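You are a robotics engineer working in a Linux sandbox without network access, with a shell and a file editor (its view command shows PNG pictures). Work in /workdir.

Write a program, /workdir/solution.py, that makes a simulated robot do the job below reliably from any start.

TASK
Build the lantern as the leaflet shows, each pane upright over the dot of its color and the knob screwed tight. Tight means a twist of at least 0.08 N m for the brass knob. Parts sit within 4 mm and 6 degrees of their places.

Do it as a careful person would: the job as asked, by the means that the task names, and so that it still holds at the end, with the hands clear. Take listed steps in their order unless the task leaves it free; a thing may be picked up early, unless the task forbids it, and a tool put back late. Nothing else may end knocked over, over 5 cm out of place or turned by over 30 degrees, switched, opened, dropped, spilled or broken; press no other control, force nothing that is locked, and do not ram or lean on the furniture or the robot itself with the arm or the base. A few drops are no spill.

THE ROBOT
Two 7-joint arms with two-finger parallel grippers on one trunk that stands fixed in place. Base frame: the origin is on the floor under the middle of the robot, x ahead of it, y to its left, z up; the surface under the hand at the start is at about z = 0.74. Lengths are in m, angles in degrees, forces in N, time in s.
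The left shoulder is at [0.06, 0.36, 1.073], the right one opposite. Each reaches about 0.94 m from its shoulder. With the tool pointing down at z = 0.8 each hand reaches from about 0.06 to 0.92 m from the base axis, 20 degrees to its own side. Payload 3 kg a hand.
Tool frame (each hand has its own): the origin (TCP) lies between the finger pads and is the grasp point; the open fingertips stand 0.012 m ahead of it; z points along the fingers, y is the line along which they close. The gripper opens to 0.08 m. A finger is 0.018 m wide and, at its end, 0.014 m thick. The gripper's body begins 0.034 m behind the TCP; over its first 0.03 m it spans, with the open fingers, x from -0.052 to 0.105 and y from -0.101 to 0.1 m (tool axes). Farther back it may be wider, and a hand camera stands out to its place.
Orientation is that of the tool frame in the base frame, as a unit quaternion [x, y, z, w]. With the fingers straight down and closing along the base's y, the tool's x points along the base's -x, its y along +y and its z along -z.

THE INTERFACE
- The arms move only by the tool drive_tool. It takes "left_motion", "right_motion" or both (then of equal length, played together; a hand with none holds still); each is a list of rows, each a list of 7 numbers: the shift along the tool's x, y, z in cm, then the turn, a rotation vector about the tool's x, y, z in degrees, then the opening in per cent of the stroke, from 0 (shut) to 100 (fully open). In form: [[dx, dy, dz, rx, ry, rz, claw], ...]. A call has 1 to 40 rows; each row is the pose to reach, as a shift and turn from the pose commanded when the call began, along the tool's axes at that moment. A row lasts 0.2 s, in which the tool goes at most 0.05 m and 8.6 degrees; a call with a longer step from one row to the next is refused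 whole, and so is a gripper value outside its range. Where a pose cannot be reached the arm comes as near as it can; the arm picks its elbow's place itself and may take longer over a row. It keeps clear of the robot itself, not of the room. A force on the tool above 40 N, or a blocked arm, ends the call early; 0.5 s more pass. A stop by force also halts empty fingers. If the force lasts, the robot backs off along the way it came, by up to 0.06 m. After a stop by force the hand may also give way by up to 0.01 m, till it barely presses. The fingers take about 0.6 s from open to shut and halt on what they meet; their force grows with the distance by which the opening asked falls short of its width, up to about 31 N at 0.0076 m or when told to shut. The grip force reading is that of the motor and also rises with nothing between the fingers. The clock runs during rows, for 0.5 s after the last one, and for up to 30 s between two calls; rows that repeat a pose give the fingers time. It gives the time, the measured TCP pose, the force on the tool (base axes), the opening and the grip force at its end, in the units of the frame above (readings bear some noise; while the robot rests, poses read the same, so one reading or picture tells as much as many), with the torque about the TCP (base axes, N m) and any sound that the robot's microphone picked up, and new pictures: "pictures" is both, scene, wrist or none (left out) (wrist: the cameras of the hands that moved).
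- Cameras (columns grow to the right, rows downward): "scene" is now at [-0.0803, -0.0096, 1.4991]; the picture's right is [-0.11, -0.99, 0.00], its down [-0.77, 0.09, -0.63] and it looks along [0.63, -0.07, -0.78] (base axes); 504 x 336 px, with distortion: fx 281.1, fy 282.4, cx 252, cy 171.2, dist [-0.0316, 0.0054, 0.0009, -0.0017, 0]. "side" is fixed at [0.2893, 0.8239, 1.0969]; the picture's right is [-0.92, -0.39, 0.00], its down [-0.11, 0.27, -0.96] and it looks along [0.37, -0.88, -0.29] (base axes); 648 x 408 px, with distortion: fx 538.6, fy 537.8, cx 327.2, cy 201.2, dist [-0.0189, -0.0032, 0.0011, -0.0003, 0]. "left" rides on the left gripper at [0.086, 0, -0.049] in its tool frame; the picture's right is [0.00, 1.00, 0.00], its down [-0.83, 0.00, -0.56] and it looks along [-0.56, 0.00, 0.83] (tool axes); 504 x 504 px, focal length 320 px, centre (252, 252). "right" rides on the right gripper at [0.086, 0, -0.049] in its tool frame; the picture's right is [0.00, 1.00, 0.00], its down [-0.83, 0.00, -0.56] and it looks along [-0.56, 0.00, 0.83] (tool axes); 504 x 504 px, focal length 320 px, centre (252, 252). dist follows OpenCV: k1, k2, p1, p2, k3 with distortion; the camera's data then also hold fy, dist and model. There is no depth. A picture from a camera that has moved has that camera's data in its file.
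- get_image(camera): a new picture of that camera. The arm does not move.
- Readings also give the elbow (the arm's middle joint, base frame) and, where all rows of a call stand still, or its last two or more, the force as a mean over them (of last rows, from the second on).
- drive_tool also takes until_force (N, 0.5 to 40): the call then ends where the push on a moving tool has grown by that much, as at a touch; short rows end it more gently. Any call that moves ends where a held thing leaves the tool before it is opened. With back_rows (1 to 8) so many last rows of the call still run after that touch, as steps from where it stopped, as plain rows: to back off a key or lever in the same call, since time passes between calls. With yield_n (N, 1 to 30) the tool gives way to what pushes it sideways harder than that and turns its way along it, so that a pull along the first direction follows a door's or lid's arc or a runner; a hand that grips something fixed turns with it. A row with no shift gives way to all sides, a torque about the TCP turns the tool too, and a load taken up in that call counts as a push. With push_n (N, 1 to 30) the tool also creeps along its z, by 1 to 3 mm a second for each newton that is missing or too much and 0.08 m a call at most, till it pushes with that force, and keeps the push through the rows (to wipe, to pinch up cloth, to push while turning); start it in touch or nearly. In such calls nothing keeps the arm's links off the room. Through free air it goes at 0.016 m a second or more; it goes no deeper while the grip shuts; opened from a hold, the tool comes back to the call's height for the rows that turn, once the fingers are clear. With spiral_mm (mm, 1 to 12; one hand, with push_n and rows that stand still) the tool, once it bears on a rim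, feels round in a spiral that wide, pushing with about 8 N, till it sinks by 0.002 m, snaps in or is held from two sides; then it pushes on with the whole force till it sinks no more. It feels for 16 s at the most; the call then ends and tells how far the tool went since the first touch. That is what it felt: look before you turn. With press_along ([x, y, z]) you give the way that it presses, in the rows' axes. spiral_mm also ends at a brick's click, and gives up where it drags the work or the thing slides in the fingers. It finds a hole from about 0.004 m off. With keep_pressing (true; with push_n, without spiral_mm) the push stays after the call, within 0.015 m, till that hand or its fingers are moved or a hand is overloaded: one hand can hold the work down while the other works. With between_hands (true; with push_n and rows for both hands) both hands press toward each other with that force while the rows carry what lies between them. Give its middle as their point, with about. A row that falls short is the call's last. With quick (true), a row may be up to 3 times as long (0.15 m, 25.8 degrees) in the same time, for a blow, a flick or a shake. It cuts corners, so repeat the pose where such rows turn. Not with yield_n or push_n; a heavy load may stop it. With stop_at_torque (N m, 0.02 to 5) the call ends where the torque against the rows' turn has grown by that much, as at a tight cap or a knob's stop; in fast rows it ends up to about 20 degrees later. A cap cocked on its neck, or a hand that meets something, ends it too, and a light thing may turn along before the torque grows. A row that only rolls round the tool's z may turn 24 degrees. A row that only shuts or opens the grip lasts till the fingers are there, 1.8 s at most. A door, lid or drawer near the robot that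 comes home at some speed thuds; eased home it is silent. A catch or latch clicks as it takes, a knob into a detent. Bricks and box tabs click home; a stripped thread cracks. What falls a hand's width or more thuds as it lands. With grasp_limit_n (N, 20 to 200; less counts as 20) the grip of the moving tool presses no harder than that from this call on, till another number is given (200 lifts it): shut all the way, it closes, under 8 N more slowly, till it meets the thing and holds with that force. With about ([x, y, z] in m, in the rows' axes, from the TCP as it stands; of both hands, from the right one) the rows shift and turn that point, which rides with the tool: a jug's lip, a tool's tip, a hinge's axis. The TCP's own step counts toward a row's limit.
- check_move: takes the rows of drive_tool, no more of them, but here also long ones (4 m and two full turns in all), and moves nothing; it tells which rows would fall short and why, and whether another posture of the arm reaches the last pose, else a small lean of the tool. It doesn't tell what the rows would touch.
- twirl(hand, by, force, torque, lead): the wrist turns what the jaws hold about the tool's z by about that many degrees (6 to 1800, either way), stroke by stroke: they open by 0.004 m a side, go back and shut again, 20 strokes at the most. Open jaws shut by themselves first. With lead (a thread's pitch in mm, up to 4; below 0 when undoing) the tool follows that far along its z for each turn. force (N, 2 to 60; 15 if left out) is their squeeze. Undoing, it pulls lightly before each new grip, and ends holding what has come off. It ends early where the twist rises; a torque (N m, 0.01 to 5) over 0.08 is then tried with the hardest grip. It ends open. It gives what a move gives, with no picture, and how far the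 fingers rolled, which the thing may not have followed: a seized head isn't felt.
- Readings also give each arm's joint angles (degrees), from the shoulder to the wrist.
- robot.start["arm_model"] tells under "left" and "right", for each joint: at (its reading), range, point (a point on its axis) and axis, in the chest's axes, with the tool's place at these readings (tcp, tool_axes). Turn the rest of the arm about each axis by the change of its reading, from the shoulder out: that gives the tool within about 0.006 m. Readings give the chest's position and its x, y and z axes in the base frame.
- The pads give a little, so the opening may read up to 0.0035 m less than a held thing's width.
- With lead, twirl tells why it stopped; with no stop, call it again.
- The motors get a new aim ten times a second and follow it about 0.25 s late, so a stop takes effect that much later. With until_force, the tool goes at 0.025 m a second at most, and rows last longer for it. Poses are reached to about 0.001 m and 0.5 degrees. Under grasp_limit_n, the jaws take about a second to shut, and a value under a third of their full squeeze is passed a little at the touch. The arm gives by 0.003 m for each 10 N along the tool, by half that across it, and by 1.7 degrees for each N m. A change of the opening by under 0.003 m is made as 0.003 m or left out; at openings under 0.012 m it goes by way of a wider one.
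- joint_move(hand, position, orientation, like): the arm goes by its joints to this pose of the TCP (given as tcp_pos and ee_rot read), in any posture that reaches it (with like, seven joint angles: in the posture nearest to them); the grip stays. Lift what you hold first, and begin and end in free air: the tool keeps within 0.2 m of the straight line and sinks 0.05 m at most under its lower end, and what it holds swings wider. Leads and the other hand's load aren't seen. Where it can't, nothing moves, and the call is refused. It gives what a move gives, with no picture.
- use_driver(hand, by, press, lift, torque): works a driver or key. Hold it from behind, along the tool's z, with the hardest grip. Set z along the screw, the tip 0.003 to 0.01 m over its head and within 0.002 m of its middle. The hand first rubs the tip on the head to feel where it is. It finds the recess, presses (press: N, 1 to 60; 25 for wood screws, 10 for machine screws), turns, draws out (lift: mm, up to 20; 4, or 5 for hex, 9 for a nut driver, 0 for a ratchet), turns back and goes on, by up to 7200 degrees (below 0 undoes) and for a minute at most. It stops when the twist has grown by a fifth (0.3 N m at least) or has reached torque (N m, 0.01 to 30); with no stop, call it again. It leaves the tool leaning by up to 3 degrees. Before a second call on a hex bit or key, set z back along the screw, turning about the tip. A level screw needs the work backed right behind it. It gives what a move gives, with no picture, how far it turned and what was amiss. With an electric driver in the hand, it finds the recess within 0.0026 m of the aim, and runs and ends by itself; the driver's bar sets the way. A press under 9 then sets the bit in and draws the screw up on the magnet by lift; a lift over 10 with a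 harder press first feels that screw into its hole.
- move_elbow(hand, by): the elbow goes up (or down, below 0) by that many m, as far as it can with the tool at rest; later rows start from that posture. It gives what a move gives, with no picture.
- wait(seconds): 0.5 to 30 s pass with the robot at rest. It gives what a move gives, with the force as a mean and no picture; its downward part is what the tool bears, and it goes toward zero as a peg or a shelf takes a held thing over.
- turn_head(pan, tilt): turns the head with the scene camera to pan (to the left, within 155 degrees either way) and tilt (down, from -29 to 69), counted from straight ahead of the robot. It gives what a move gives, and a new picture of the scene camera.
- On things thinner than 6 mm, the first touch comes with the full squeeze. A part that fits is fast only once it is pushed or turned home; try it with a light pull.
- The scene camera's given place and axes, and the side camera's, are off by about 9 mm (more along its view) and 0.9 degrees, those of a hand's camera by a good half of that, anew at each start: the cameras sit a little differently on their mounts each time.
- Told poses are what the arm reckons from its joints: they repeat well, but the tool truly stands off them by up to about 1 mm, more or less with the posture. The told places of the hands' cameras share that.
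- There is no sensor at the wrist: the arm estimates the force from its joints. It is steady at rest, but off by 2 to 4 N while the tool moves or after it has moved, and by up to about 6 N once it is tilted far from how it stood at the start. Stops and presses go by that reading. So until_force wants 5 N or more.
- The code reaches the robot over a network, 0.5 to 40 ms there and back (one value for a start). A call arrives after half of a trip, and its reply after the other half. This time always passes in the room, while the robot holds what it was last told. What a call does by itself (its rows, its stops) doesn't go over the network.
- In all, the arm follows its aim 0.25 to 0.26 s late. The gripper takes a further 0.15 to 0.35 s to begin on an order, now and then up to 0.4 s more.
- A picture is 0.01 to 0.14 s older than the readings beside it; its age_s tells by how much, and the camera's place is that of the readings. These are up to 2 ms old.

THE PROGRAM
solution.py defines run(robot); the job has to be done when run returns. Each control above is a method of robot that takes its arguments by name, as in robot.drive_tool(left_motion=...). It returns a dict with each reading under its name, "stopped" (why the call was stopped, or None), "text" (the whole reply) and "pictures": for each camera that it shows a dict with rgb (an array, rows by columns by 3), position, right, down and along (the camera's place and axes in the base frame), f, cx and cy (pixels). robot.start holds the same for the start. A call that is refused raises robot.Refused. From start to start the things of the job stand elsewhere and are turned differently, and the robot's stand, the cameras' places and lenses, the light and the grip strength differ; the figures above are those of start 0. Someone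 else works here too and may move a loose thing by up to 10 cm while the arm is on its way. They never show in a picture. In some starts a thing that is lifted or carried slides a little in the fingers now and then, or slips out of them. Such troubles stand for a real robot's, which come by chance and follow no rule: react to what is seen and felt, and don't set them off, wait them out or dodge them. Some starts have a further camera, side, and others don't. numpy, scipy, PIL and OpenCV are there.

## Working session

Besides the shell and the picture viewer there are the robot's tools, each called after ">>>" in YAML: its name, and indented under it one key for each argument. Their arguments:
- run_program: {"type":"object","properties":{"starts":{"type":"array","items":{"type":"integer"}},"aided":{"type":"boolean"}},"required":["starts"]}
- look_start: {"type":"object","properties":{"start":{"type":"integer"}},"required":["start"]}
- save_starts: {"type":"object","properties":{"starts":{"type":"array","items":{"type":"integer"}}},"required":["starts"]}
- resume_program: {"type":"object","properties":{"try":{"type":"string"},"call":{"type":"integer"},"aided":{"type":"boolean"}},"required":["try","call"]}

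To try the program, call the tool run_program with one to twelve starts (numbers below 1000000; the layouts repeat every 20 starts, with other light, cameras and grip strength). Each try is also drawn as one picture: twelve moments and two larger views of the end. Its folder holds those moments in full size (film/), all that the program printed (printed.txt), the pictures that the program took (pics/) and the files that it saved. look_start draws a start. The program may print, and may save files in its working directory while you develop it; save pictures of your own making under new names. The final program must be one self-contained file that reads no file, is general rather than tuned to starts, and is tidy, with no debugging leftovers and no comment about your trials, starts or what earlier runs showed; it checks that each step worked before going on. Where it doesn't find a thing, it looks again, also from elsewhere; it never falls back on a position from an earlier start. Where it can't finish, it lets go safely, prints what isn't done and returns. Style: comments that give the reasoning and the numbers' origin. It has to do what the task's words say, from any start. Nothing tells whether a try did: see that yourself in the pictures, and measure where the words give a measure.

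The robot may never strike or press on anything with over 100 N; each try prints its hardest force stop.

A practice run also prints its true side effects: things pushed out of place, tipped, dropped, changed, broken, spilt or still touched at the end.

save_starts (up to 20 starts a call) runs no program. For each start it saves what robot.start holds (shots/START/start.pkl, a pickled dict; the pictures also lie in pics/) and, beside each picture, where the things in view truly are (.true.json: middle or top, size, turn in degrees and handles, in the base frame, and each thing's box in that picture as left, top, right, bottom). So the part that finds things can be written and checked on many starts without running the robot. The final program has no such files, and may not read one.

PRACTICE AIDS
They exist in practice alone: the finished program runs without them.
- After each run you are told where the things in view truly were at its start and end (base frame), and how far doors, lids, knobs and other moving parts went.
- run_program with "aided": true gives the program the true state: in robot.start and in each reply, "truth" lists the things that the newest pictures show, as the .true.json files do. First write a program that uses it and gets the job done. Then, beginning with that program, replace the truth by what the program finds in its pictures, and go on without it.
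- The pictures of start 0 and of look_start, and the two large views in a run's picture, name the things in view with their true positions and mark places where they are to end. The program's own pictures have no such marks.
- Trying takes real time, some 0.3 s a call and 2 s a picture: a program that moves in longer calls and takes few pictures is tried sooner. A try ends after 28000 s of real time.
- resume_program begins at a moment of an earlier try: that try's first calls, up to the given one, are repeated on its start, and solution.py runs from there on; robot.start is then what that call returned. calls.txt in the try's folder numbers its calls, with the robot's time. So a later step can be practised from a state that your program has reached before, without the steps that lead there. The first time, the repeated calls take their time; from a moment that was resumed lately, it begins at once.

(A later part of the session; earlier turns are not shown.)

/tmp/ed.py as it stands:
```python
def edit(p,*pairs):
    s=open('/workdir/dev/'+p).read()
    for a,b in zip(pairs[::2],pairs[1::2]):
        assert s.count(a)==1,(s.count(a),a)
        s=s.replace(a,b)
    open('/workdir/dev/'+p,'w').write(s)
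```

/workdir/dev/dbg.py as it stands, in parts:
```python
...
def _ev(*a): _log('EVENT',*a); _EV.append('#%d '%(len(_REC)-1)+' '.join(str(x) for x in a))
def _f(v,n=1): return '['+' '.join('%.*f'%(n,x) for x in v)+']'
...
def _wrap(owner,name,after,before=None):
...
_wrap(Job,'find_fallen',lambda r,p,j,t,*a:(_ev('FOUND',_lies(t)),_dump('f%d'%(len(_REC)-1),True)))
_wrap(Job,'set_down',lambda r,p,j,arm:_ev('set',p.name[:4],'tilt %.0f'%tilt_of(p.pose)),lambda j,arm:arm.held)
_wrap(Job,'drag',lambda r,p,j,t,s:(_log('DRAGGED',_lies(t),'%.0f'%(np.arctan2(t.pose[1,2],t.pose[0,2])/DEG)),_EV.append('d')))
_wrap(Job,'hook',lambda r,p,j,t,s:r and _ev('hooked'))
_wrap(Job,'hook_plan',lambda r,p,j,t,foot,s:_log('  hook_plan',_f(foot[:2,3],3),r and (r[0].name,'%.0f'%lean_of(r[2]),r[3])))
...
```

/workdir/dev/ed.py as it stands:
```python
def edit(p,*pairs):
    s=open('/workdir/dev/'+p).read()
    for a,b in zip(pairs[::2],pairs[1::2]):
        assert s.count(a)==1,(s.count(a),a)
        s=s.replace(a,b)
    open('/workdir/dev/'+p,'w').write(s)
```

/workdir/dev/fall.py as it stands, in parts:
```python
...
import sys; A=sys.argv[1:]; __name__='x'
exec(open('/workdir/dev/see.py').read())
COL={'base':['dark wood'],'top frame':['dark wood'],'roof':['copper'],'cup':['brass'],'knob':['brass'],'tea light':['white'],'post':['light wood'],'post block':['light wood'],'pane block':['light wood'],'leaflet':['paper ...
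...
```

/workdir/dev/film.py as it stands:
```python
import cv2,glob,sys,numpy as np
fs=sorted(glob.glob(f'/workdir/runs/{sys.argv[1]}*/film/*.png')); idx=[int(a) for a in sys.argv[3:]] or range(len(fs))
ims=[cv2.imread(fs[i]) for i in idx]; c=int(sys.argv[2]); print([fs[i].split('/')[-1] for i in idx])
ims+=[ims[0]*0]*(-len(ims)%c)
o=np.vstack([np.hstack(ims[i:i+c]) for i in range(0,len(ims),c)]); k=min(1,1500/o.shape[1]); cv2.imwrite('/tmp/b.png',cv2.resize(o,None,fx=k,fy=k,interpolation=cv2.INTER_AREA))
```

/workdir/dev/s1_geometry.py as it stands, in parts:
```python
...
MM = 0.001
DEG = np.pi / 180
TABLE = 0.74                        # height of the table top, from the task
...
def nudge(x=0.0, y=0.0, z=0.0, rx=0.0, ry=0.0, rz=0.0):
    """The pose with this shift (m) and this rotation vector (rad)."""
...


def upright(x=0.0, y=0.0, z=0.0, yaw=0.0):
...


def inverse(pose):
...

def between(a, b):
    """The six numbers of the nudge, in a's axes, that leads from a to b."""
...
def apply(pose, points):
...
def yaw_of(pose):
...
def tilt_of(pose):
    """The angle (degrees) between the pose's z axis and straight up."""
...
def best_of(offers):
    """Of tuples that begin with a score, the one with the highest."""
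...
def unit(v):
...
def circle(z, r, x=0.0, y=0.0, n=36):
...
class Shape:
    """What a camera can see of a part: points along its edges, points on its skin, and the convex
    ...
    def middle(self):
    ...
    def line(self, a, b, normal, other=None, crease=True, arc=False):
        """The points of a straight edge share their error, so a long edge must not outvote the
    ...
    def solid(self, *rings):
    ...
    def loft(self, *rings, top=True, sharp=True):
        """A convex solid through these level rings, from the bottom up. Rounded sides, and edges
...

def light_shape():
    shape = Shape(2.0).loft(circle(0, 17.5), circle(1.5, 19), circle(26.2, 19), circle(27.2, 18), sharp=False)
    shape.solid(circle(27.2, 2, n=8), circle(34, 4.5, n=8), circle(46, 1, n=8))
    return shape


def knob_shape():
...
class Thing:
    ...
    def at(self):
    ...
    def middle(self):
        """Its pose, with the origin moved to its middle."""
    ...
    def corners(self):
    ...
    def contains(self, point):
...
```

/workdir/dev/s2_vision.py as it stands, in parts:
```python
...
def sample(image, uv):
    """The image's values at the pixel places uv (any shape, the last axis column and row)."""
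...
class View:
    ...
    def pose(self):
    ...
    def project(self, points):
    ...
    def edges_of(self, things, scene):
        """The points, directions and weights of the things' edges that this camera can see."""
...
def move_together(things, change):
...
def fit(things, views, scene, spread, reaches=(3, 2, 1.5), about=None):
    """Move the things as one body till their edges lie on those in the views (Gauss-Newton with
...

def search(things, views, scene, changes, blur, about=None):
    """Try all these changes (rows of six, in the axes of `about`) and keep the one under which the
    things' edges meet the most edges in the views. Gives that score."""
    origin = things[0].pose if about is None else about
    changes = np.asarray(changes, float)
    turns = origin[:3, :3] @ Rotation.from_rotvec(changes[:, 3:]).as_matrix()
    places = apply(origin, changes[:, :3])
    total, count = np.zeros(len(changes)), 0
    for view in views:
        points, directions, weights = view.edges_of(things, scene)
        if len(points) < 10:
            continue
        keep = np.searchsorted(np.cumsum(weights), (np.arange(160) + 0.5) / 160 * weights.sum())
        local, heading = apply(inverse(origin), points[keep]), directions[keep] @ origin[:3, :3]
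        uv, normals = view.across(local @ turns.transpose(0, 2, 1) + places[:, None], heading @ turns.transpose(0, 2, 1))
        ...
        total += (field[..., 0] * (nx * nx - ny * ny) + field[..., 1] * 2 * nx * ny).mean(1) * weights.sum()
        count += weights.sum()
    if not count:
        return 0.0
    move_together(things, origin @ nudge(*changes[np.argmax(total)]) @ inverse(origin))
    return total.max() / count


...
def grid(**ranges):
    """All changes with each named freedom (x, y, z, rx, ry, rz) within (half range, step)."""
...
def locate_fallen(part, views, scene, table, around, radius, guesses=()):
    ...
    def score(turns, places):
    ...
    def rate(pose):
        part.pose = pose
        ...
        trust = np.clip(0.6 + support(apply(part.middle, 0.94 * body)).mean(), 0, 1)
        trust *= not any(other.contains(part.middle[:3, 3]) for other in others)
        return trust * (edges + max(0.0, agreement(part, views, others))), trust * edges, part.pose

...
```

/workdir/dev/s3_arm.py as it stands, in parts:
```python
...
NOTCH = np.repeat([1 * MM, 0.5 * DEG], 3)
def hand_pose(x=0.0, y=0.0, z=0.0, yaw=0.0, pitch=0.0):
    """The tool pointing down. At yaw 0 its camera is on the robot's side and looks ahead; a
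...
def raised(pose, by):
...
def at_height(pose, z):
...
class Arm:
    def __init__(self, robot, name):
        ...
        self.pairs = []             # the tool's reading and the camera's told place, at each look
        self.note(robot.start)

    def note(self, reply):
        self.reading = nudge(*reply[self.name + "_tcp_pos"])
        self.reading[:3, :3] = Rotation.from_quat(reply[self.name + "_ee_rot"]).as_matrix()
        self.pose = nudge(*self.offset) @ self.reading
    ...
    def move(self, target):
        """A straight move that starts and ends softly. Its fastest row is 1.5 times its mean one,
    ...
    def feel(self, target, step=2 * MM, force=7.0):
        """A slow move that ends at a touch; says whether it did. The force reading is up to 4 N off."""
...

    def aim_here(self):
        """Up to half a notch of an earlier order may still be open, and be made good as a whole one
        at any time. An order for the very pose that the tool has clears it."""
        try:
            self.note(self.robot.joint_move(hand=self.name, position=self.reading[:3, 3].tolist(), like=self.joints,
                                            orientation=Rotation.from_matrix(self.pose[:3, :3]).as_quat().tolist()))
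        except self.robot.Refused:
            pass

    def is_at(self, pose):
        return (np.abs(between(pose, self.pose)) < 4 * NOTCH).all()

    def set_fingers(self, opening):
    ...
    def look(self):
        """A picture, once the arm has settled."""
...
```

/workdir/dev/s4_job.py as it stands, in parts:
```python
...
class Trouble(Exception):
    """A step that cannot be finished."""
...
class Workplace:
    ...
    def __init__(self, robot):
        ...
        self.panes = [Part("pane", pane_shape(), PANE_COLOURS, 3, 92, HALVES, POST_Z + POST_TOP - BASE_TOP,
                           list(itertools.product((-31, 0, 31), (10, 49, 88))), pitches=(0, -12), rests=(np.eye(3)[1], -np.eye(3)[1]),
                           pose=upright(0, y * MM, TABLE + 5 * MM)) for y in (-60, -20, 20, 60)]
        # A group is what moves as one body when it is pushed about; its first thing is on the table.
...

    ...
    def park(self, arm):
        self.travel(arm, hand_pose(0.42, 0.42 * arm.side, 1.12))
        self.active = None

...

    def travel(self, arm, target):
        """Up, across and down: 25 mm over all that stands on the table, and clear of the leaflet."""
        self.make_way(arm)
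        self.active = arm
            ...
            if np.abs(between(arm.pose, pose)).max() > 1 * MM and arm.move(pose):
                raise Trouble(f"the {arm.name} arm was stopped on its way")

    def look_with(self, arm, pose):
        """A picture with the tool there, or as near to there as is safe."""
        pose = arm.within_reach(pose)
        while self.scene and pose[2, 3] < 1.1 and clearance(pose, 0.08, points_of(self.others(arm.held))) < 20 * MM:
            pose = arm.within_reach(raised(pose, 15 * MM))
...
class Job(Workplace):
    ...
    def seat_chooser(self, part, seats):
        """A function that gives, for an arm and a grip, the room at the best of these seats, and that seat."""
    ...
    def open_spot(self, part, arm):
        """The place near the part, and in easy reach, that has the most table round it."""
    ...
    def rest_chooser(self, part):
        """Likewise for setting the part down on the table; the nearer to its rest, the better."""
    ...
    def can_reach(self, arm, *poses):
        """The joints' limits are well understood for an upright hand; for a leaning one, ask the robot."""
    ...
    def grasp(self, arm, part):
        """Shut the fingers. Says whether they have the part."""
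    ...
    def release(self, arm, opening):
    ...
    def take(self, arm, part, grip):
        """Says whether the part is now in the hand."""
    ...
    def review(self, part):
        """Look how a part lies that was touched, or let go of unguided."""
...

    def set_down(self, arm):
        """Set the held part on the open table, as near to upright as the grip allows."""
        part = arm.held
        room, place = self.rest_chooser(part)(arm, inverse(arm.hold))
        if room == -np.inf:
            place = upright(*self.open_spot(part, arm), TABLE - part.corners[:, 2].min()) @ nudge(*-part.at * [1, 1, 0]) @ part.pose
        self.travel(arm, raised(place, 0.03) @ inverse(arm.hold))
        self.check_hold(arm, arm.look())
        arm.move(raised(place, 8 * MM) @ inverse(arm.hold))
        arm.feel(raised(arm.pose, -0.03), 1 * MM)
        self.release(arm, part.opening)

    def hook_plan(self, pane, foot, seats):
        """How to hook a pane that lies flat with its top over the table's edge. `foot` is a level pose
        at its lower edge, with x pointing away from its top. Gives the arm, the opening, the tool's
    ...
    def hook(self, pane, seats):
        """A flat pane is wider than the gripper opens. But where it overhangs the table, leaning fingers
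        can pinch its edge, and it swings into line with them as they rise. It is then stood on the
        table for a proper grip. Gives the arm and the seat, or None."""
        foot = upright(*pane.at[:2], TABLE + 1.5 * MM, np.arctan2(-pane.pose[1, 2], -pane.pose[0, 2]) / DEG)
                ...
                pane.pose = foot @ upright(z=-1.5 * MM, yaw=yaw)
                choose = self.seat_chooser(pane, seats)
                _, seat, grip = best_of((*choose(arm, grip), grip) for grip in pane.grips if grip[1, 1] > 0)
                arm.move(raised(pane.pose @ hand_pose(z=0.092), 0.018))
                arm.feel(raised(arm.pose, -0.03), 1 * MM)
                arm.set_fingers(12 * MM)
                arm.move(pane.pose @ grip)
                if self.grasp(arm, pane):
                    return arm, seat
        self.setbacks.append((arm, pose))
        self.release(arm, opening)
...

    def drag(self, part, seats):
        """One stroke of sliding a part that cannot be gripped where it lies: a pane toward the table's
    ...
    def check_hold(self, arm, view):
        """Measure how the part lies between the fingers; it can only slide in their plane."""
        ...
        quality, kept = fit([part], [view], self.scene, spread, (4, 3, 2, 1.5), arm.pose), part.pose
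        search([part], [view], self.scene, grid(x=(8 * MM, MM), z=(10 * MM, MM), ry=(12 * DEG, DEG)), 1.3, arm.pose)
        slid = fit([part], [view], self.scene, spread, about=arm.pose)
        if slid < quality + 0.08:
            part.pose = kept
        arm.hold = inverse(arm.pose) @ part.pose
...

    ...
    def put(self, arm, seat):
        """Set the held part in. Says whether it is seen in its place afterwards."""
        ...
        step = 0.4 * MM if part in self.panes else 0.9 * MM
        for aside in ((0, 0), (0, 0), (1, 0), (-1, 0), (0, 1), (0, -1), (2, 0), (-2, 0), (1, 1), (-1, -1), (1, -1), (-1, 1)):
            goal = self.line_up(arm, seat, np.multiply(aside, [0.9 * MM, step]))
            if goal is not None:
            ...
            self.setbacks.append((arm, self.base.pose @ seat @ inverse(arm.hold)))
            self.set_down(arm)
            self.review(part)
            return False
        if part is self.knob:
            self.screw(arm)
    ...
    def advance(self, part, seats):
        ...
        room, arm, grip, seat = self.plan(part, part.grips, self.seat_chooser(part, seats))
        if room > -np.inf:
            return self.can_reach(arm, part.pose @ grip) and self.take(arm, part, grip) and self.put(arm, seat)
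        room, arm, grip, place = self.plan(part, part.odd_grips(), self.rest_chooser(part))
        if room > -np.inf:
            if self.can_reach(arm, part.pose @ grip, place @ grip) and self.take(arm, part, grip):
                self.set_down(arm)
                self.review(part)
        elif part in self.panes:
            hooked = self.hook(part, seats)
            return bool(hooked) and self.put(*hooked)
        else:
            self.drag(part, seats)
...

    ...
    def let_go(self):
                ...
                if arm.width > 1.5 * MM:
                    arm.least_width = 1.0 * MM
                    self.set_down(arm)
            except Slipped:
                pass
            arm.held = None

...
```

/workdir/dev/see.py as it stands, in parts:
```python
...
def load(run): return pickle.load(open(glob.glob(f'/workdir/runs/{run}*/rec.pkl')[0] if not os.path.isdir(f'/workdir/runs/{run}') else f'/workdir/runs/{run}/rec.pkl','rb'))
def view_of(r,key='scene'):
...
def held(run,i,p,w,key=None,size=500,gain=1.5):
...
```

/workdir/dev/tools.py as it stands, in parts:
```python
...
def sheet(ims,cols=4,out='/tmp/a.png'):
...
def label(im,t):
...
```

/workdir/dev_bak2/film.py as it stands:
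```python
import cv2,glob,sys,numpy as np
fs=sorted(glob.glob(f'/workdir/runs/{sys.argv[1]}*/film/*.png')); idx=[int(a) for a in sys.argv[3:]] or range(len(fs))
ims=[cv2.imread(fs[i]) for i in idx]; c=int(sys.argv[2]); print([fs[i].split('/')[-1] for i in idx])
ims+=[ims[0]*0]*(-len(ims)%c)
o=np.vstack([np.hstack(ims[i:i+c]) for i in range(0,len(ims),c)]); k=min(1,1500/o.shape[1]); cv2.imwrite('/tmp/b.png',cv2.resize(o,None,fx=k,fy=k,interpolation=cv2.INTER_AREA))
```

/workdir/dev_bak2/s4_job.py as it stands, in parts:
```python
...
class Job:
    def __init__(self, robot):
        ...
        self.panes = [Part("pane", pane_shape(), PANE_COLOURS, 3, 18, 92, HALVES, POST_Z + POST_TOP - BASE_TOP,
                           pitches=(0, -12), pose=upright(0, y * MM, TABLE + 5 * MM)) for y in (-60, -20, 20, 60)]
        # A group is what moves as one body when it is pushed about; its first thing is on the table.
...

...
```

View /tmp/a.png

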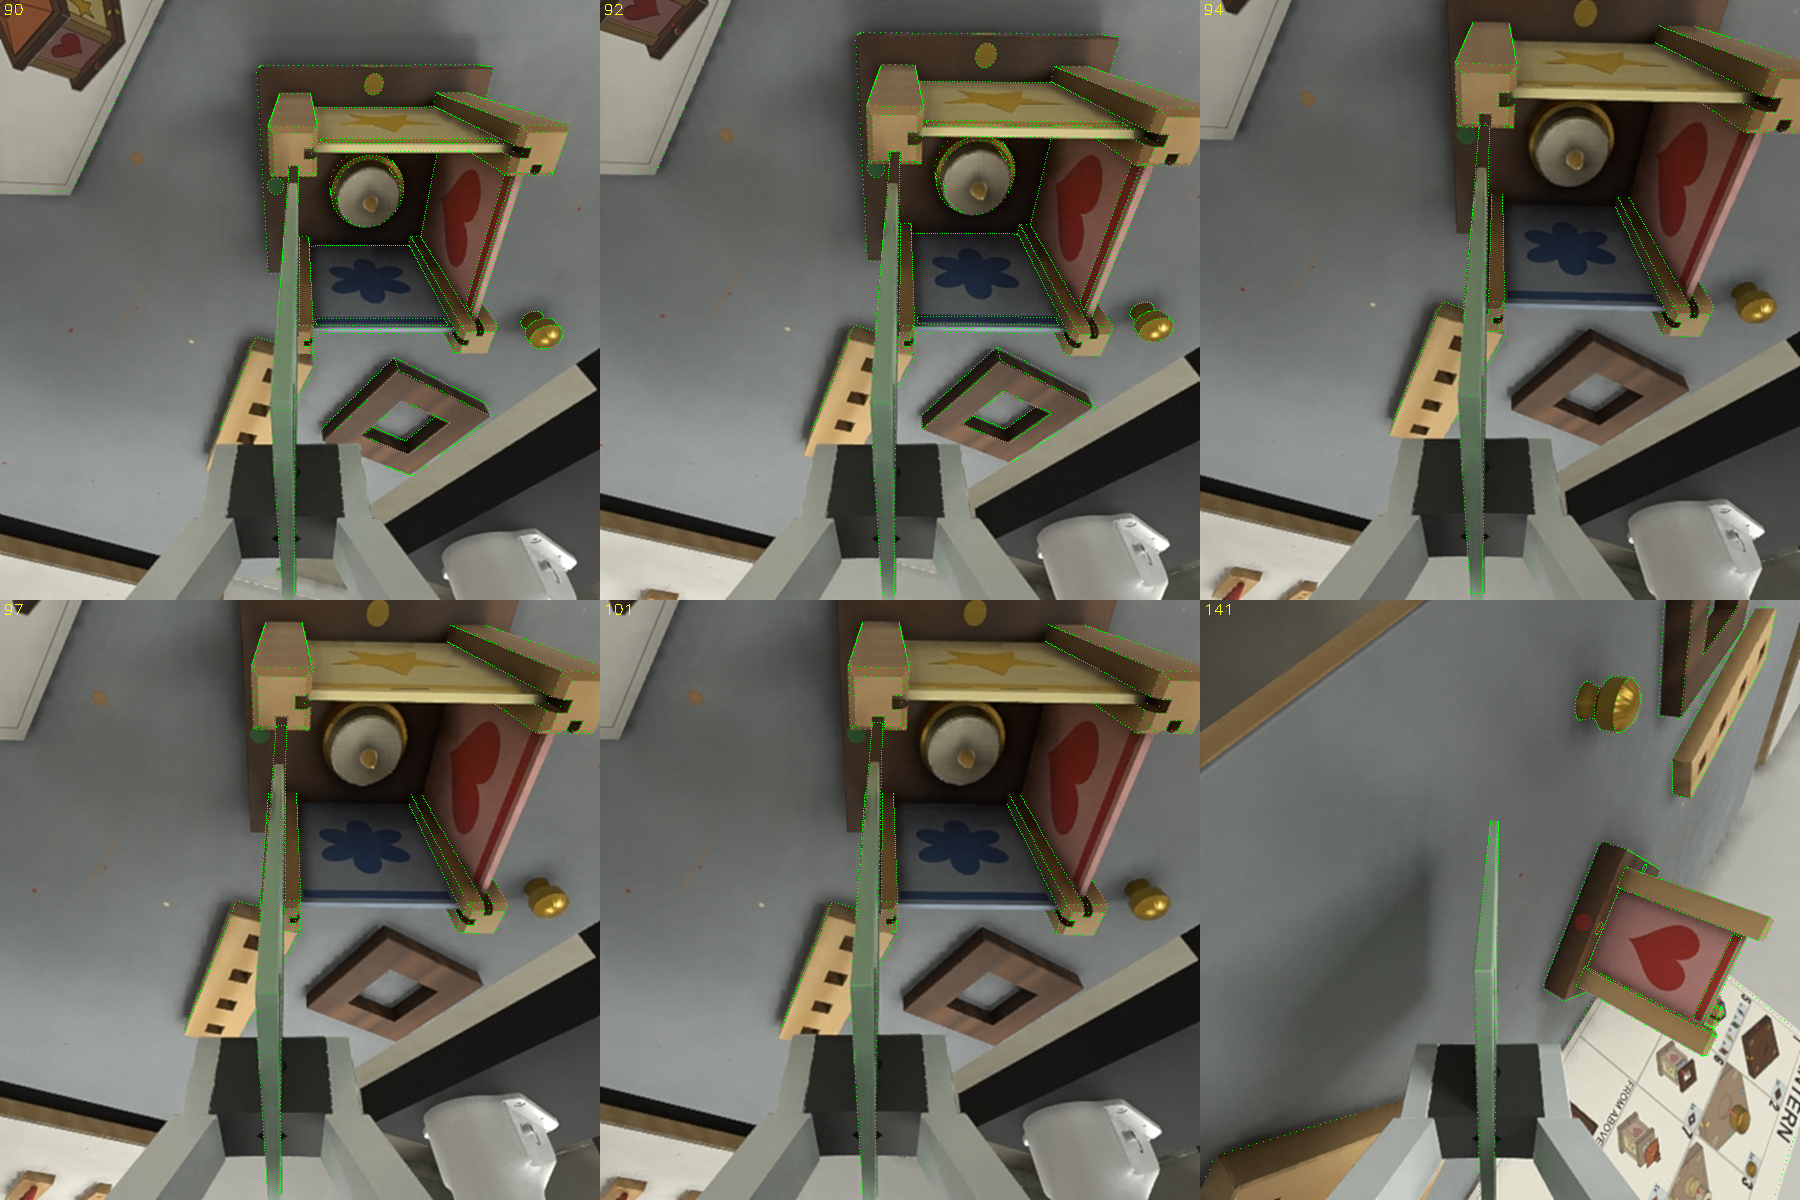

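```bash
cd /workdir && sed -n '/597.3 #89/,/609.5 #94/p' runs/046_start14/log.txt | grep "fit green\|hold" | cut -c1-120; grep -h "EVENT slide" runs/0[23]*/log.txt | cut -c1-100 | head -40; cat > /tmp/z.py <<'E'
__name__='x'
exec(open('/workdir/dev/see.py').read())
rec=load('046_start14'); ims=[]
v,sc=view_of(rec[89]); hold=inverse(v.fingers.pose)@[t for t in sc if 'green' in t.name][0].pose
for i in (89,90,91,92,93,94,97):
    v,sc=view_of(rec[i]); p=[t for t in sc if 'green' in t.name][0]; p.pose=v.fingers.pose@hold
    row=[]
    for pt in ((41,0,2),(41,0,98)):
        s=np.sign(apply(inverse(p.pose),v.pose[:3,3])[0]); u=v.project(apply(p.pose,np.array(pt)*[s,1,1]*MM)); w=50; x0,y0=np.clip(u-w/2,0,504-w).astype(int); k=5
        o=cv2.resize(np.clip(v.rgb[y0:y0+w,x0:x0+w,::-1]*1.4,0,255).astype(np.uint8),(250,250),interpolation=cv2.INTER_CUBIC)
        for q in (v.project(v.edges_of([p],sc)[0])-[x0,y0]+.5)*k-.5: cv2.circle(o,(int(round(q[0])),int(round(q[1]))),1,(0,0,255),-1)
        row.append(label(o,i))
    ims.append(np.vstack(row))
sheet(ims,7)
E
python /tmp/z.py
```

```text
 597.3 #89     fit green pane 1 0.82 [0.0 0.2 0.0][0.02 0.16 -0.00]
 597.3 #89     fit green pane 1 0.80 [0.0 0.0 0.1][0.01 0.04 0.00]
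 597.3 #89    hold 0.82 [0.3 0.1 -0.0][0.02 -0.16 0.00] w 0.0031
 599.7 #90     fit green pane 1 0.65 [-0.2 -0.1 0.1][-0.02 -0.05 -0.08]
 599.7 #90     fit green pane 1 0.85 [0.1 -0.2 0.1][-0.08 0.04 0.16]
 599.7 #90    hold 0.85 [1.8 -0.1 -1.2][-0.09 3.01 0.43] w 0.0031
 602.2 #91     fit green pane 1 0.74 [1.2 -0.2 -0.0][-0.10 -0.30 0.03]
 602.2 #91     fit green pane 1 0.77 [0.2 0.2 0.1][0.04 -0.03 -0.26]
 602.2 #91    hold 0.77 [0.7 0.3 0.0][-0.11 0.30 -0.02] w 0.0031
 604.6 #92     fit green pane 1 0.68 [1.7 -0.0 0.1][-0.07 -0.75 -0.14]
 604.6 #92     fit green pane 1 0.82 [0.0 -0.2 0.1][-0.09 -0.17 -0.04]
 604.6 #92    hold 0.82 [2.3 -0.0 -0.2][-0.15 0.91 0.19] w 0.0031
 607.1 #93     fit green pane 1 0.71 [-1.0 0.1 0.0][0.04 0.44 0.00]
 607.1 #93     fit green pane 1 0.80 [0.0 0.0 0.2][-0.03 0.12 -0.17]
 607.1 #93    hold 0.80 [0.9 -0.2 0.8][0.03 1.44 0.17] w 0.0031
 609.5 #94     fit green pane 1 0.70 [-0.2 -0.1 -0.0][-0.03 0.05 0.08]
 560.5 #81 EVENT slide top frame 0.47 [0.1 0.6] 0.1
 139.3 #20 EVENT slide cup 0.86 [1.1 -0.2] -9.1
 177.7 #30 EVENT slide cup 0.93 [0.1 -0.3] -3.2
 468.0 #77 EVENT slide blue pane 0.89 [-2.1 1.9] -1.6
 736.6 #116 EVENT slide knob 0.85 [-2.3 1.6] 0.7
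 381.9 #56 EVENT slide green pane 0.78 [1.6 2.0] -0.6
 384.4 #57 EVENT slide green pane 0.88 [-2.2 3.2] 0.9
 458.2 #69 EVENT slide red pane 0.87 [1.8 2.3] -0.7
```

View /tmp/a.png

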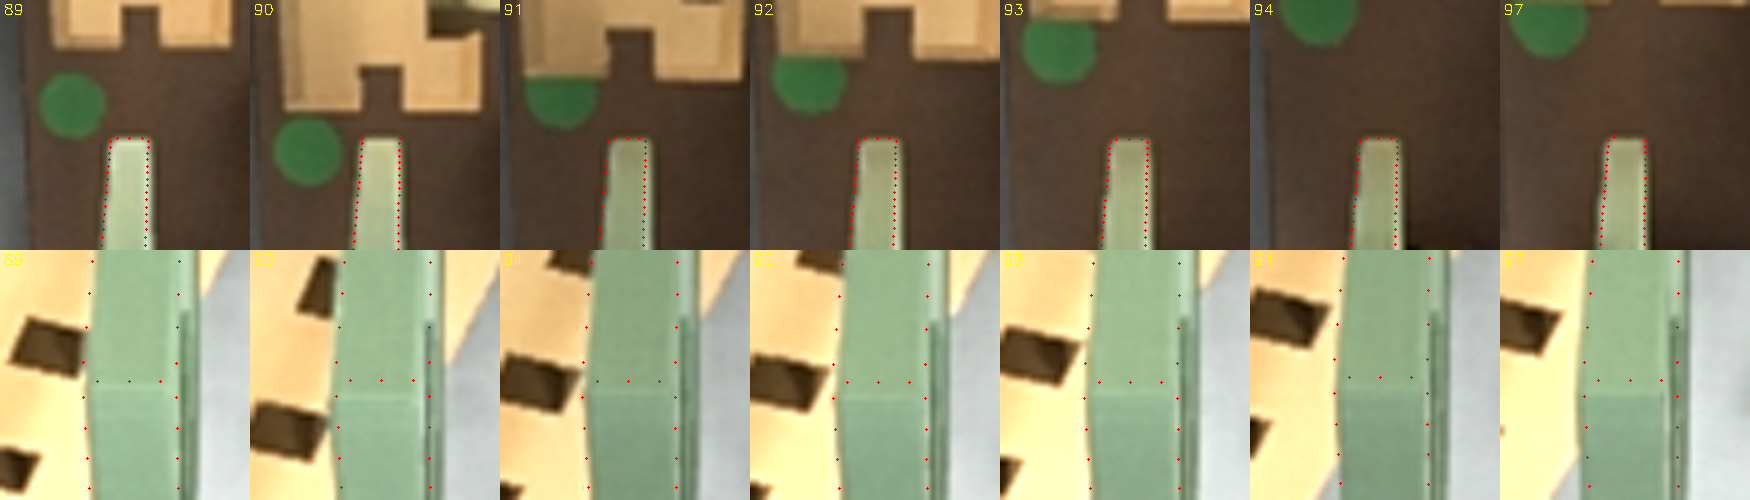

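```bash
cd /workdir && sed -n '/set gree/,$p' runs/046_start14/log.txt | grep -v "    fit" | cut -c1-250 | head -30; tail -22 runs/046_start14/calls.txt | tr '\n' ';'; python dev/film.py 046_start14 3 9 10 11; ls runs/046_start14/film
```

```text
 828.2 #141 EVENT set gree tilt 51
 832.3 #141   right MOVE  err [-3.4 -31.9 0.3][-20.50 -5.77 -4.65] F [0.6, -3.4, -0.5] w 0.0195 
 833.2 #141   right MOVE  err [2.8 -29.4 -16.4][-19.90 -5.45 -4.83] F [1.1, -2.5, -0.8] w 0.0195 
 836.4 #142   right MOVE  err [21.6 16.2 -6.7][-34.90 -23.16 99.25] F [0.1, -1.4, -0.6] w 0.0195 
 838.6 #142   right MOVE  err [20.2 16.9 -3.0][-32.46 -23.49 95.30] F [0.4, -3.2, -0.4] w 0.0195 
 842.7 #143   right MOVE  err [-33.2 18.4 -13.8][19.66 21.63 -150.89] F [1.3, -3.4, -0.6] w 0.0195 
 845.4 #143   right MOVE  err [-36.6 20.1 -10.0][19.71 22.96 -156.48] F [0.8, -1.1, 0.3] w 0.0195 
 846.4 #144   locate_fallen 0.88 green pane at [0.374 -0.159 0.741] tilt 90
 846.4 #144  review green pane at [0.374 -0.159 0.741] tilt 90
 846.4 #144 EVENT  PUT green pane False
 846.4 #144   CANNOT REACH right [('[0.300 -0.160 0.746]', '32')]
 851.6 #144   right MOVE  err [68.7 242.3 182.5][-18.44 0.25 7.38] F [1.1, -1.8, -0.3] w 0.0195 
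 852.5 #144   right MOVE  err [68.0 237.7 183.7][-18.09 0.46 7.66] F [0.3, -1.3, -1.9] w 0.0195 
 852.5 #144   CANNOT REACH left [('[0.300 -0.160 0.746]', '32')]
 852.5 #144   hook_plan [0.380 -0.160] None
 852.5 #144   CANNOT REACH left [('[0.300 -0.200 0.746]', '32')]
 852.5 #144   CANNOT REACH right [('[0.300 -0.200 0.746]', '32')]
 852.5 #144   hook_plan [0.380 -0.200] None
 852.5 #144   hook_plan [0.380 -0.120] ('left', '32', -90)
 859.6 #144   left MOVE stopped in row 20 (left hand): the force on the tool passed its limit at 65 N (the readings are from after the stop) (hand on the other arm) err [93.3 -11.5 -33.4][0.13 -3.31 -15.53] F [0.2, 2.6, -1.1] w 0.046 
 859.6 #144 EVENT STOP stopped in row 20 (left hand): the force on the tool passed its limit at 65 N (the readings are from after the stop) (ha
 864.1 #144   left MOVE  err [5.1 -3.1 -14.4][-1.46 -0.33 -0.39] F [1.5, -1.3, -0.6] w 0.046 
690 838.6 s drive_tool;691 839.6 s wait;692 839.6 s get_image;693 840.7 s drive_tool;694 841.4 s drive_tool;695 842.7 s drive_tool;696 844.0 s drive_tool;697 844.7 s drive_tool;698 845.4 s drive_tool;699 846.4 s wait;700 846.4 s get_image;701 850.7 s check_move;702 851.6 s drive_tool;703 852.5 s drive_tool;704 852.5 s check_move;705 852.5 s check_move;706 852.5 s check_move;707 852.5 s check_move;708 855.2 s drive_tool;709 859.6 s drive_tool;710 864.1 s drive_tool;711 865.0 s drive_tool;['09_653s.png', '10_764s.png', '11_865s.png']
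00_0s.png
01_40s.png
02_64s.png
03_109s.png
04_152s.png
05_214s.png
06_276s.png
07_383s.png
08_474s.png
09_653s.png
10_764s.png
11_865s.png
```

View /tmp/b.png

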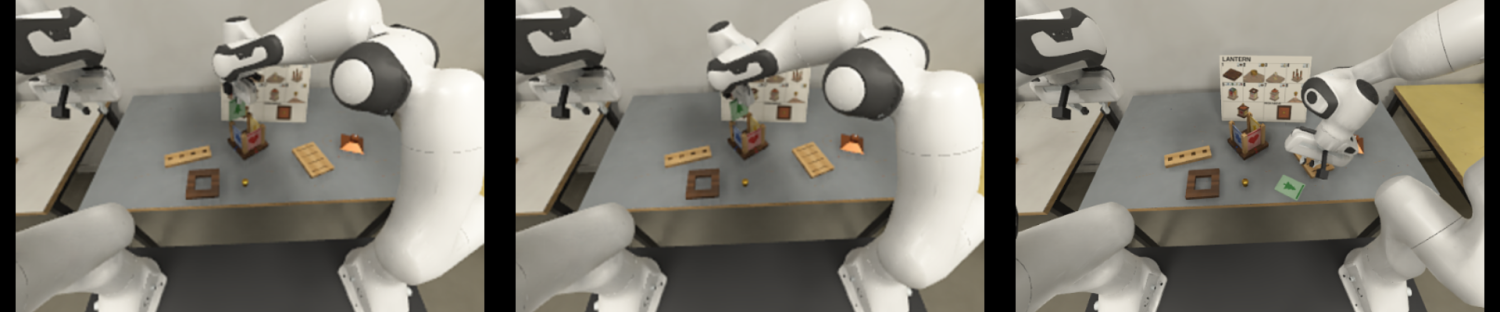

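```bash
cd /workdir/dev && python - <<'E'
from ed import edit
edit('s2_vision.py',
'''def search(things, views, scene, changes, blur, about=None):
    """Try all these changes (rows of six, in the axes of `about`) and keep the one under which the
    things' edges meet the most edges in the views. Gives that score."""''',
'''def search(things, views, scene, changes, blur, about=None, caution=0.0):
    """Try all these changes (rows of six, in the axes of `about`) and keep the one under which the
    things' edges meet the most edges in the views. A change to the end of a range loses the share
    `caution` of its score."""''',
'''    total, count = np.zeros(len(changes)), 0
''','''    total = np.zeros(len(changes))
''',
'''        count += weights.sum()
    if not count:
        return 0.0
    move_together(things, origin @ nudge(*changes[np.argmax(total)]) @ inverse(origin))
    return total.max() / count
''','''    if total.max() > 0:
        total *= 1 - caution * np.linalg.norm(changes / (np.abs(changes).max(0) + 1e-9), axis=1)
        move_together(things, origin @ nudge(*changes[np.argmax(total)]) @ inverse(origin))
''')
E
grep -n "= search\|return search\|if search\|(search" s*.py; cat > /tmp/h.py <<'E'
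__name__='x'
exec(open('/workdir/dev/see.py').read())
def chk(part,view,sc,caution):
    tool=view.fingers.pose; spread=[1.5*MM,MM,MM,.5*DEG,1.5*DEG,DEG]
    search([part],[view],sc,grid(y=(2*MM,.25*MM),rx=(DEG,.5*DEG),rz=(2*DEG,.5*DEG)),1.0,tool)
    q,kept=fit([part],[view],sc,spread,(4,3,2,1.5),tool),part.pose
    search([part],[view],sc,grid(x=(8*MM,MM),z=(10*MM,MM),ry=(12*DEG,DEG)),1.3,tool,caution)
    s=fit([part],[view],sc,spread,about=tool)
    if s<q+.08: part.pose=kept
    return q,s
cases=[]
for run in ('046_start14','045_start1','045_start19','046_start17'):
    rec=load(run); last=None
    for i,r in enumerate(rec):
        if r['held'] and 'pane' in r['held']:
            if r['held']!=last: first=i; last=r['held']
            if i==first+1 and not (run=='046_start14' and i>91): cases.append((run,first,i))
print(len(cases))
for caution in (0,.15,.3,.5):
    out=[];rng=np.random.default_rng(0); still=[]
    for run,first,i in cases:
        rec=load(run); v,sc=view_of(rec[first]); name=rec[i]['held']; hold=inverse(v.fingers.pose)@[t for t in sc if t.name==name][0].pose
        v,sc=view_of(rec[i]); p=[t for t in sc if t.name==name][0]; true=v.fingers.pose@hold
        for k in range(4):
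            d=nudge(rng.normal()*2*MM,0,-abs(rng.normal())*3*MM,0,rng.normal()*3*DEG,0) if k else np.eye(4)
            p.pose=v.fingers.pose@d@hold; chk(p,v,sc,caution); e=between(true,p.pose)
            (out if k else still).append([e[0]*1000,e[2]*1000,e[4]/DEG])
    out=np.abs(out); print(caution,'still max',np.abs(still).max(0),'slid median',np.median(out,0),'90%',np.percentile(out,90,axis=0))
E
python /tmp/h.py
```

```text
16
0 still max [6.66 1.35 3.01] slid median [0.97 1.81 1.01] 90% [7.82 3.7  3.41]
0.15 still max [0.48 0.26 0.2 ] slid median [0.89 1.37 1.05] 90% [7.57 3.72 3.24]
0.3 still max [0.48 0.26 0.2 ] slid median [1.04 1.25 1.46] 90% [8.62 3.79 3.53]
0.5 still max [0.48 0.26 0.2 ] slid median [1.47 1.93 1.67] 90% [8.99 3.87 4.04]
```

```bash
cd /workdir/dev && sed -i 's/def chk(part,view,sc,caution):/def chk(part,view,sc,caution):\n    caution,thr=caution/; s/if s<q+.08/if s<q+thr/; s/for caution in (0,.15,.3,.5):/for caution in ((.1,.0),(.1,.03),(.15,-1),(.05,.03)):/' /tmp/h.py && python /tmp/h.py
```

```text
16
(0.1, 0.0) still max [6.66 1.35 3.01] slid median [0.42 1.05 0.79] 90% [8.06 3.47 2.56]
(0.1, 0.03) still max [6.66 1.35 3.01] slid median [0.52 1.06 0.85] 90% [8.06 3.47 2.56]
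(0.15, -1) still max [0.49 1.09 0.32] slid median [0.42 1.22 0.85] 90% [7.57 3.79 3.24]
(0.05, 0.03) still max [6.66 1.35 3.01] slid median [0.68 1.37 0.87] 90% [8.06 3.43 2.73]
```

```bash
cd /workdir/dev && cat > /tmp/z.py <<'E'
__name__='x'
exec(open('/workdir/dev/see.py').read())
rec=load('046_start13'); ims=[]
for i in (43,61,56,57,62,63):
    v,sc=view_of(rec[i]); p=[t for t in sc if 'tea' in t.name][0]
    ax=p.pose[:3,2]; side=unit(np.cross(ax,v.pose[:3,3]-p.at))
    zz,rr=np.meshgrid(np.arange(-25,55,.2),np.arange(-25,25,.2))
    pts=p.at+zz[...,None]*MM*ax+rr[...,None]*MM*side
    im=sample(v.rgb,v.project(pts))[...,::-1].astype(np.uint8).copy()
    t=-np.diff(np.log(im[...,::-1]+8.),axis=2); m=t[...,1]>.42
    print(i,[(z,round(m[:,int((z+25)*5)].sum()*.1,1)) for z in list(range(-20,0,2))+list(range(28,50,2)) if m[:,int((z+25)*5)].any()])
    for z in range(-20,55,10): cv2.line(im,((z+25)*5,0),((z+25)*5,8),(0,255,0))
    ims.append(label(im,i))
sheet(ims,3)
E
python /tmp/z.py; grep -c " MOVE" ../runs/045_start{1,14,19}/log.txt ../runs/046_start17/log.txt; grep -h " MOVE" ../runs/045_start{1,14,19}/log.txt ../runs/046_start17/log.txt | cut -c1-100 | head -20
```

```text
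43 [(34, np.float64(2.8)), (36, np.float64(3.2)), (38, np.float64(2.7)), (40, np.float64(2.2)), (42, np.float64(1.7)), (44, np.float64(0.7))]
61 [(28, np.float64(1.9)), (30, np.float64(2.9)), (32, np.float64(3.5)), (34, np.float64(3.4)), (36, np.float64(3.0)), (38, np.float64(2.6)), (40, np.float64(2.2)), (42, np.float64(1.1))]
56 []
57 []
62 [(28, np.float64(2.3)), (30, np.float64(3.2)), (32, np.float64(3.5)), (34, np.float64(3.5)), (36, np.float64(3.2)), (38, np.float64(2.9)), (40, np.float64(2.5)), (42, np.float64(2.0)), (44, np.float64(1.4)), (46, np.float64(0.5))]
63 [(28, np.float64(3.0)), (30, np.float64(3.2)), (32, np.float64(3.5)), (34, np.float64(3.2)), (36, np.float64(3.1)), (38, np.float64(2.9)), (40, np.float64(2.7)), (42, np.float64(2.2)), (44, np.float64(1.5)), (46, np.float64(0.7))]
../runs/045_start1/log.txt:0
../runs/045_start14/log.txt:0
../runs/045_start19/log.txt:1
../runs/046_start17/log.txt:0
  49.9 #6   right MOVE  err [-3.6 -0.6 -0.9][-0.33 0.22 -0.37] F [0.1, 0.7, 0.7] w 0.0801 
```

View /tmp/a.png

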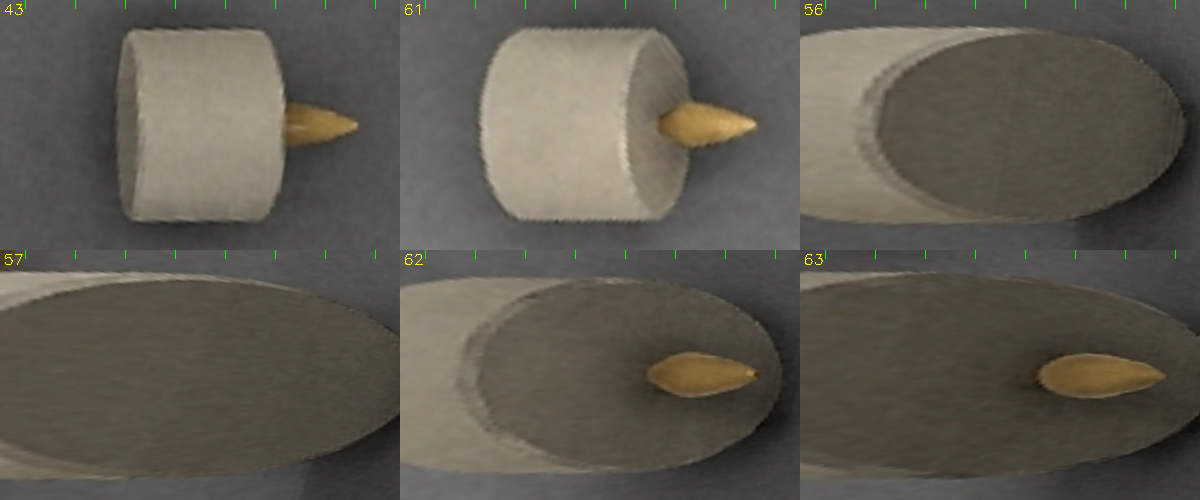

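```bash
cd /workdir/dev && python - <<'E'
from ed import edit
edit('s1_geometry.py',
'''def light_shape():
    shape = Shape(2.0).loft(circle(0, 17.5), circle(1.5, 19), circle(26.2, 19), circle(27.2, 18), sharp=False)
    shape.solid(circle(27.2, 2, n=8), circle(34, 4.5, n=8), circle(46, 1, n=8))
    return shape
''','''def light_shape():
    """Only the flame tells its top from its bottom. It has another colour, so it gets no skin."""
    shape = Shape(2.0).loft(*(circle(z, r, n=12) for z, r in ((27.2, 2.3), (32, 4.3), (40, 3.1), (46.5, 0.6))), sharp=False)
    shape.skin = shape.skin[:0]
    return shape.loft(circle(0, 17.5), circle(1.5, 19), circle(26.2, 19), circle(27.2, 18), sharp=False)
''')
edit('s2_vision.py',
'''        trust *= not any(other.contains(part.middle[:3, 3]) for other in others)
''','''        trust *= part.corners[:, 2].min() > TABLE - 8 * MM and not any(other.contains(part.middle[:3, 3]) for other in others)
''')
edit('s3_arm.py',
'''        self.note(robot.start)

''','''        self.note(robot.start)
        self.easy_joints = self.joints
        self.home = hand_pose(0.42, 0.42 * self.side, 1.12)     # out of the other arm's way

''',
'''    def aim_here(self):
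        """Up to half a notch of an earlier order may still be open, and be made good as a whole one
        at any time. An order for the very pose that the tool has clears it."""
        try:
            self.note(self.robot.joint_move(hand=self.name, position=self.reading[:3, 3].tolist(), like=self.joints,
                                            orientation=Rotation.from_matrix(self.pose[:3, :3]).as_quat().tolist()))
        except self.robot.Refused:
            pass

    def is_at(self, pose):
        return (np.abs(between(pose, self.pose)) < 4 * NOTCH).all()
''','''    def go_by_joints(self, pose, like):
        try:
            self.note(self.robot.joint_move(hand=self.name, position=(pose[:3, 3] - self.offset).tolist(), like=like,
                                            orientation=Rotation.from_matrix(pose[:3, :3]).as_quat().tolist()))
        except self.robot.Refused:
            pass

    def aim_here(self):
        """Up to half a notch of an earlier order may still be open, and be made good as a whole one
        at any time. An order for the very pose that the tool has clears it."""
        self.go_by_joints(self.pose, self.joints)

    def unwind(self):
        """Leaning moves can wind the arm into a joint's limit. High over the table, it may swing
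        back to a posture like its first. Says whether it is home then."""
        self.move(at_height(self.pose, self.home[2, 3]))
        if self.pose[2, 3] > 1.0:
            self.go_by_joints(self.home, self.easy_joints)
        return self.is_at(self.home)

    def is_at(self, pose, notches=4):
        return (np.abs(between(pose, self.pose)) < notches * NOTCH).all()
''')
edit('s4_job.py',
'''pitches=(0, -12), rests=(np.eye(3)[1], -np.eye(3)[1]),
                           pose=''','''pitches=(0, -12), pose=''',
'''        self.travel(arm, hand_pose(0.42, 0.42 * arm.side, 1.12))
''','''        self.travel(arm, arm.home)
''',
'''    def travel(self, arm, target):
        """Up, across and down: 25 mm over all that stands on the table, and clear of the leaflet."""
''','''    def travel(self, arm, target, again=False):
        """Up, across and down: 25 mm over all that stands on the table, and clear of the leaflet."""
''',
'''                raise Trouble(f"the {arm.name} arm was stopped on its way")
''','''                raise Trouble(f"the {arm.name} arm was stopped on its way")
            if pose is end and not again and not arm.is_at(end, 20):
                if not arm.unwind():
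                    raise Trouble(f"the {arm.name} arm is caught in a joint's limit")
                return self.travel(arm, target, again=True)
''',
'''    def set_down(self, arm):
        """Set the held part on the open table, as near to upright as the grip allows."""
        part = arm.held
        room, place = self.rest_chooser(part)(arm, inverse(arm.hold))
        if room == -np.inf:
            place = upright(*self.open_spot(part, arm), TABLE - part.corners[:, 2].min()) @ nudge(*-part.at * [1, 1, 0]) @ part.pose
        self.travel(arm, raised(place, 0.03) @ inverse(arm.hold))
        self.check_hold(arm, arm.look())
        arm.move(raised(place, 8 * MM) @ inverse(arm.hold))
        arm.feel(raised(arm.pose, -0.03), 1 * MM)
        self.release(arm, part.opening)

    def hook_plan''','''    def touch_down(self, arm):
        """Lower the held part onto the open table, as near to upright as the grip allows."""
        part = arm.held
        choose = self.rest_chooser(part)
        for _ in range(4):
            room, place = choose(arm, inverse(arm.hold))
            if room > -np.inf and self.can_reach(arm, place @ inverse(arm.hold)):
                break
        else:
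            place = upright(*self.open_spot(part, arm), TABLE - part.corners[:, 2].min()) @ nudge(*-part.at * [1, 1, 0]) @ part.pose
        self.travel(arm, raised(place, 0.03) @ inverse(arm.hold))
        self.check_hold(arm, arm.look())
        arm.move(raised(place, 8 * MM) @ inverse(arm.hold))
        arm.feel(raised(arm.pose, -0.03), 1 * MM)

    def leave_lying(self, arm, part):
        self.release(arm, part.opening)
        self.review(part)

    def regrip(self, arm, pane, seats):
        """Let a pane that touches the table stand between loosened fingers, and grip it anew. The table
        gives it a known height and tilt, which the hand's camera, seeing it edge on, cannot measure.
        Gives the seat to go to, or None."""
        arm.held, choose = None, self.seat_chooser(pane, seats)
        pane.pose = upright(*pane.at[:2], TABLE, yaw_of(pane.pose))
        _, seat, grip = best_of((*choose(arm, grip), grip) for grip in pane.grips if (pane.pose @ grip)[:3, 1] @ arm.pose[:3, 1] > 0)
        arm.set_fingers(12 * MM)
        arm.move(pane.pose @ grip)
        if not self.grasp(arm, pane):
            return self.leave_lying(arm, pane)
        search([pane], [arm.look()], self.scene, grid(x=(15 * MM, 0.5 * MM)), 1.3)
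        arm.hold = inverse(arm.pose) @ pane.pose
        return seat

    def hook_plan''',
'''table for a proper grip. Gives the arm and the seat, or None."""''','''table for a proper grip. Gives the seat to go to, or None."""''',
'''                choose = self.seat_chooser(pane, seats)
                _, seat, grip = best_of((*choose(arm, grip), grip) for grip in pane.grips if grip[1, 1] > 0)
                arm.move(raised(pane.pose @ hand_pose(z=0.092), 0.018))
                arm.feel(raised(arm.pose, -0.03), 1 * MM)
                arm.set_fingers(12 * MM)
                arm.move(pane.pose @ grip)
                if self.grasp(arm, pane):
                    return arm, seat
''','''                arm.move(pane.pose @ hand_pose(z=0.092 + 0.018))
                arm.feel(raised(arm.pose, -0.03), 1 * MM)
                return self.regrip(arm, pane, seats)
''',
'''        search([part], [view], self.scene, grid(x=(8 * MM, MM), z=(10 * MM, MM), ry=(12 * DEG, DEG)), 1.3, arm.pose)
        slid = fit([part], [view], self.scene, spread, about=arm.pose)
        if slid < quality + 0.08:
''','''        search([part], [view], self.scene, grid(x=(8 * MM, MM), z=(10 * MM, MM), ry=(12 * DEG, DEG)), 1.3, arm.pose, caution=0.15)
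        slid = fit([part], [view], self.scene, spread, about=arm.pose)
        if slid < max(0.45, quality + 0.04):
''',
'''        for aside in ((0, 0), (0, 0), (1, 0), (-1, 0), (0, 1), (0, -1), (2, 0), (-2, 0), (1, 1), (-1, -1), (1, -1), (-1, 1)):
            goal =''','''        for k, aside in enumerate(((0, 0), (0, 0), (0, 0), (1, 0), (-1, 0), (0, 1), (0, -1), (0, 0), (2, 0), (-2, 0), (1, 1), (-1, -1))):
            if part in self.panes and k in (2, 7):
                self.touch_down(arm)
                seat = self.regrip(arm, part, [seat])
                if seat is None:
                    return False
            goal =''',
'''            self.set_down(arm)
            self.review(part)
            return False
''','''            self.touch_down(arm)
            self.leave_lying(arm, part)
            return False
''',
'''        if room > -np.inf:
            if self.can_reach(arm, part.pose @ grip, place @ grip) and self.take(arm, part, grip):
                self.set_down(arm)
                self.review(part)
        elif part in self.panes:
            hooked = self.hook(part, seats)
            return bool(hooked) and self.put(*hooked)
        else:
            self.drag(part, seats)
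        return False
''','''        if room == -np.inf:
            seat = self.hook(part, seats) if part in self.panes else self.drag(part, seats)
        elif self.can_reach(arm, part.pose @ grip, place @ grip) and self.take(arm, part, grip):
            self.touch_down(arm)
            standing = part in self.panes and tilt_of(part.pose) < 15
            seat = self.regrip(arm, part, seats) if standing else self.leave_lying(arm, part)
        else:
            seat = None
        return seat is not None and self.put(self.active, seat)
''',
'''                    arm.least_width = 1.0 * MM
                    self.set_down(arm)
''','''                    arm.least_width = 1.0 * MM
                    self.touch_down(arm)
                    self.release(arm, arm.held.opening)
''')
edit('dbg.py',
'''_wrap(Job,'set_down',lambda r,p,j,arm:_ev('set',p.name[:4],'tilt %.0f'%tilt_of(p.pose)),lambda j,arm:arm.held)
''','''_wrap(Job,'touch_down',lambda r,p,j,arm:_ev('set',p.name[:4],'tilt %.0f'%tilt_of(p.pose)),lambda j,arm:arm.held)
_wrap(Job,'regrip',lambda r,p,j,arm,t,s:_ev('regrip',r is not None and _f(arm.hold[:3,3]*1000)))
_wrap(Arm,'unwind',lambda r,p,arm:_ev('unwind',r,p),lambda arm:arm.joints)
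''',"lambda r,p,j,t,s:r and _ev('hooked')","lambda r,p,j,t,s:r is not None and _ev('hooked')")
E
python fall.py 046_start13 "tea light" 31,32,33,34@0.24 35,36,37 41,42,43 47,48,49 53,54,55 59,60,61
```

```text
start13 [31, 32, 33, 34] q 0.91 agree 168 [ 0.58 -0.23  0.76] tilt 1 (was 0) low -0.0 3.7s
start13 [35, 36, 37] q 0.55 agree 30 [ 0.59 -0.23  0.76] tilt 102 (was 179) low -0.8 2.0s
start13 [41, 42, 43] q 0.99 agree 127 [0.5  0.09 0.76] tilt 90 (was 90) low 0.7 1.9s
start13 [47, 48, 49] q 0.94 agree 134 [ 0.5  -0.14  0.76] tilt 0 (was 179) low -0.8 2.2s
start13 [53, 54, 55] q 0.98 agree 127 [0.5  0.1  0.76] tilt 90 (was 90) low 0.3 1.9s
start13 [59, 60, 61] q 0.97 agree 139 [0.53 0.1  0.76] tilt 90 (was 90) low 0.6 1.9s
```

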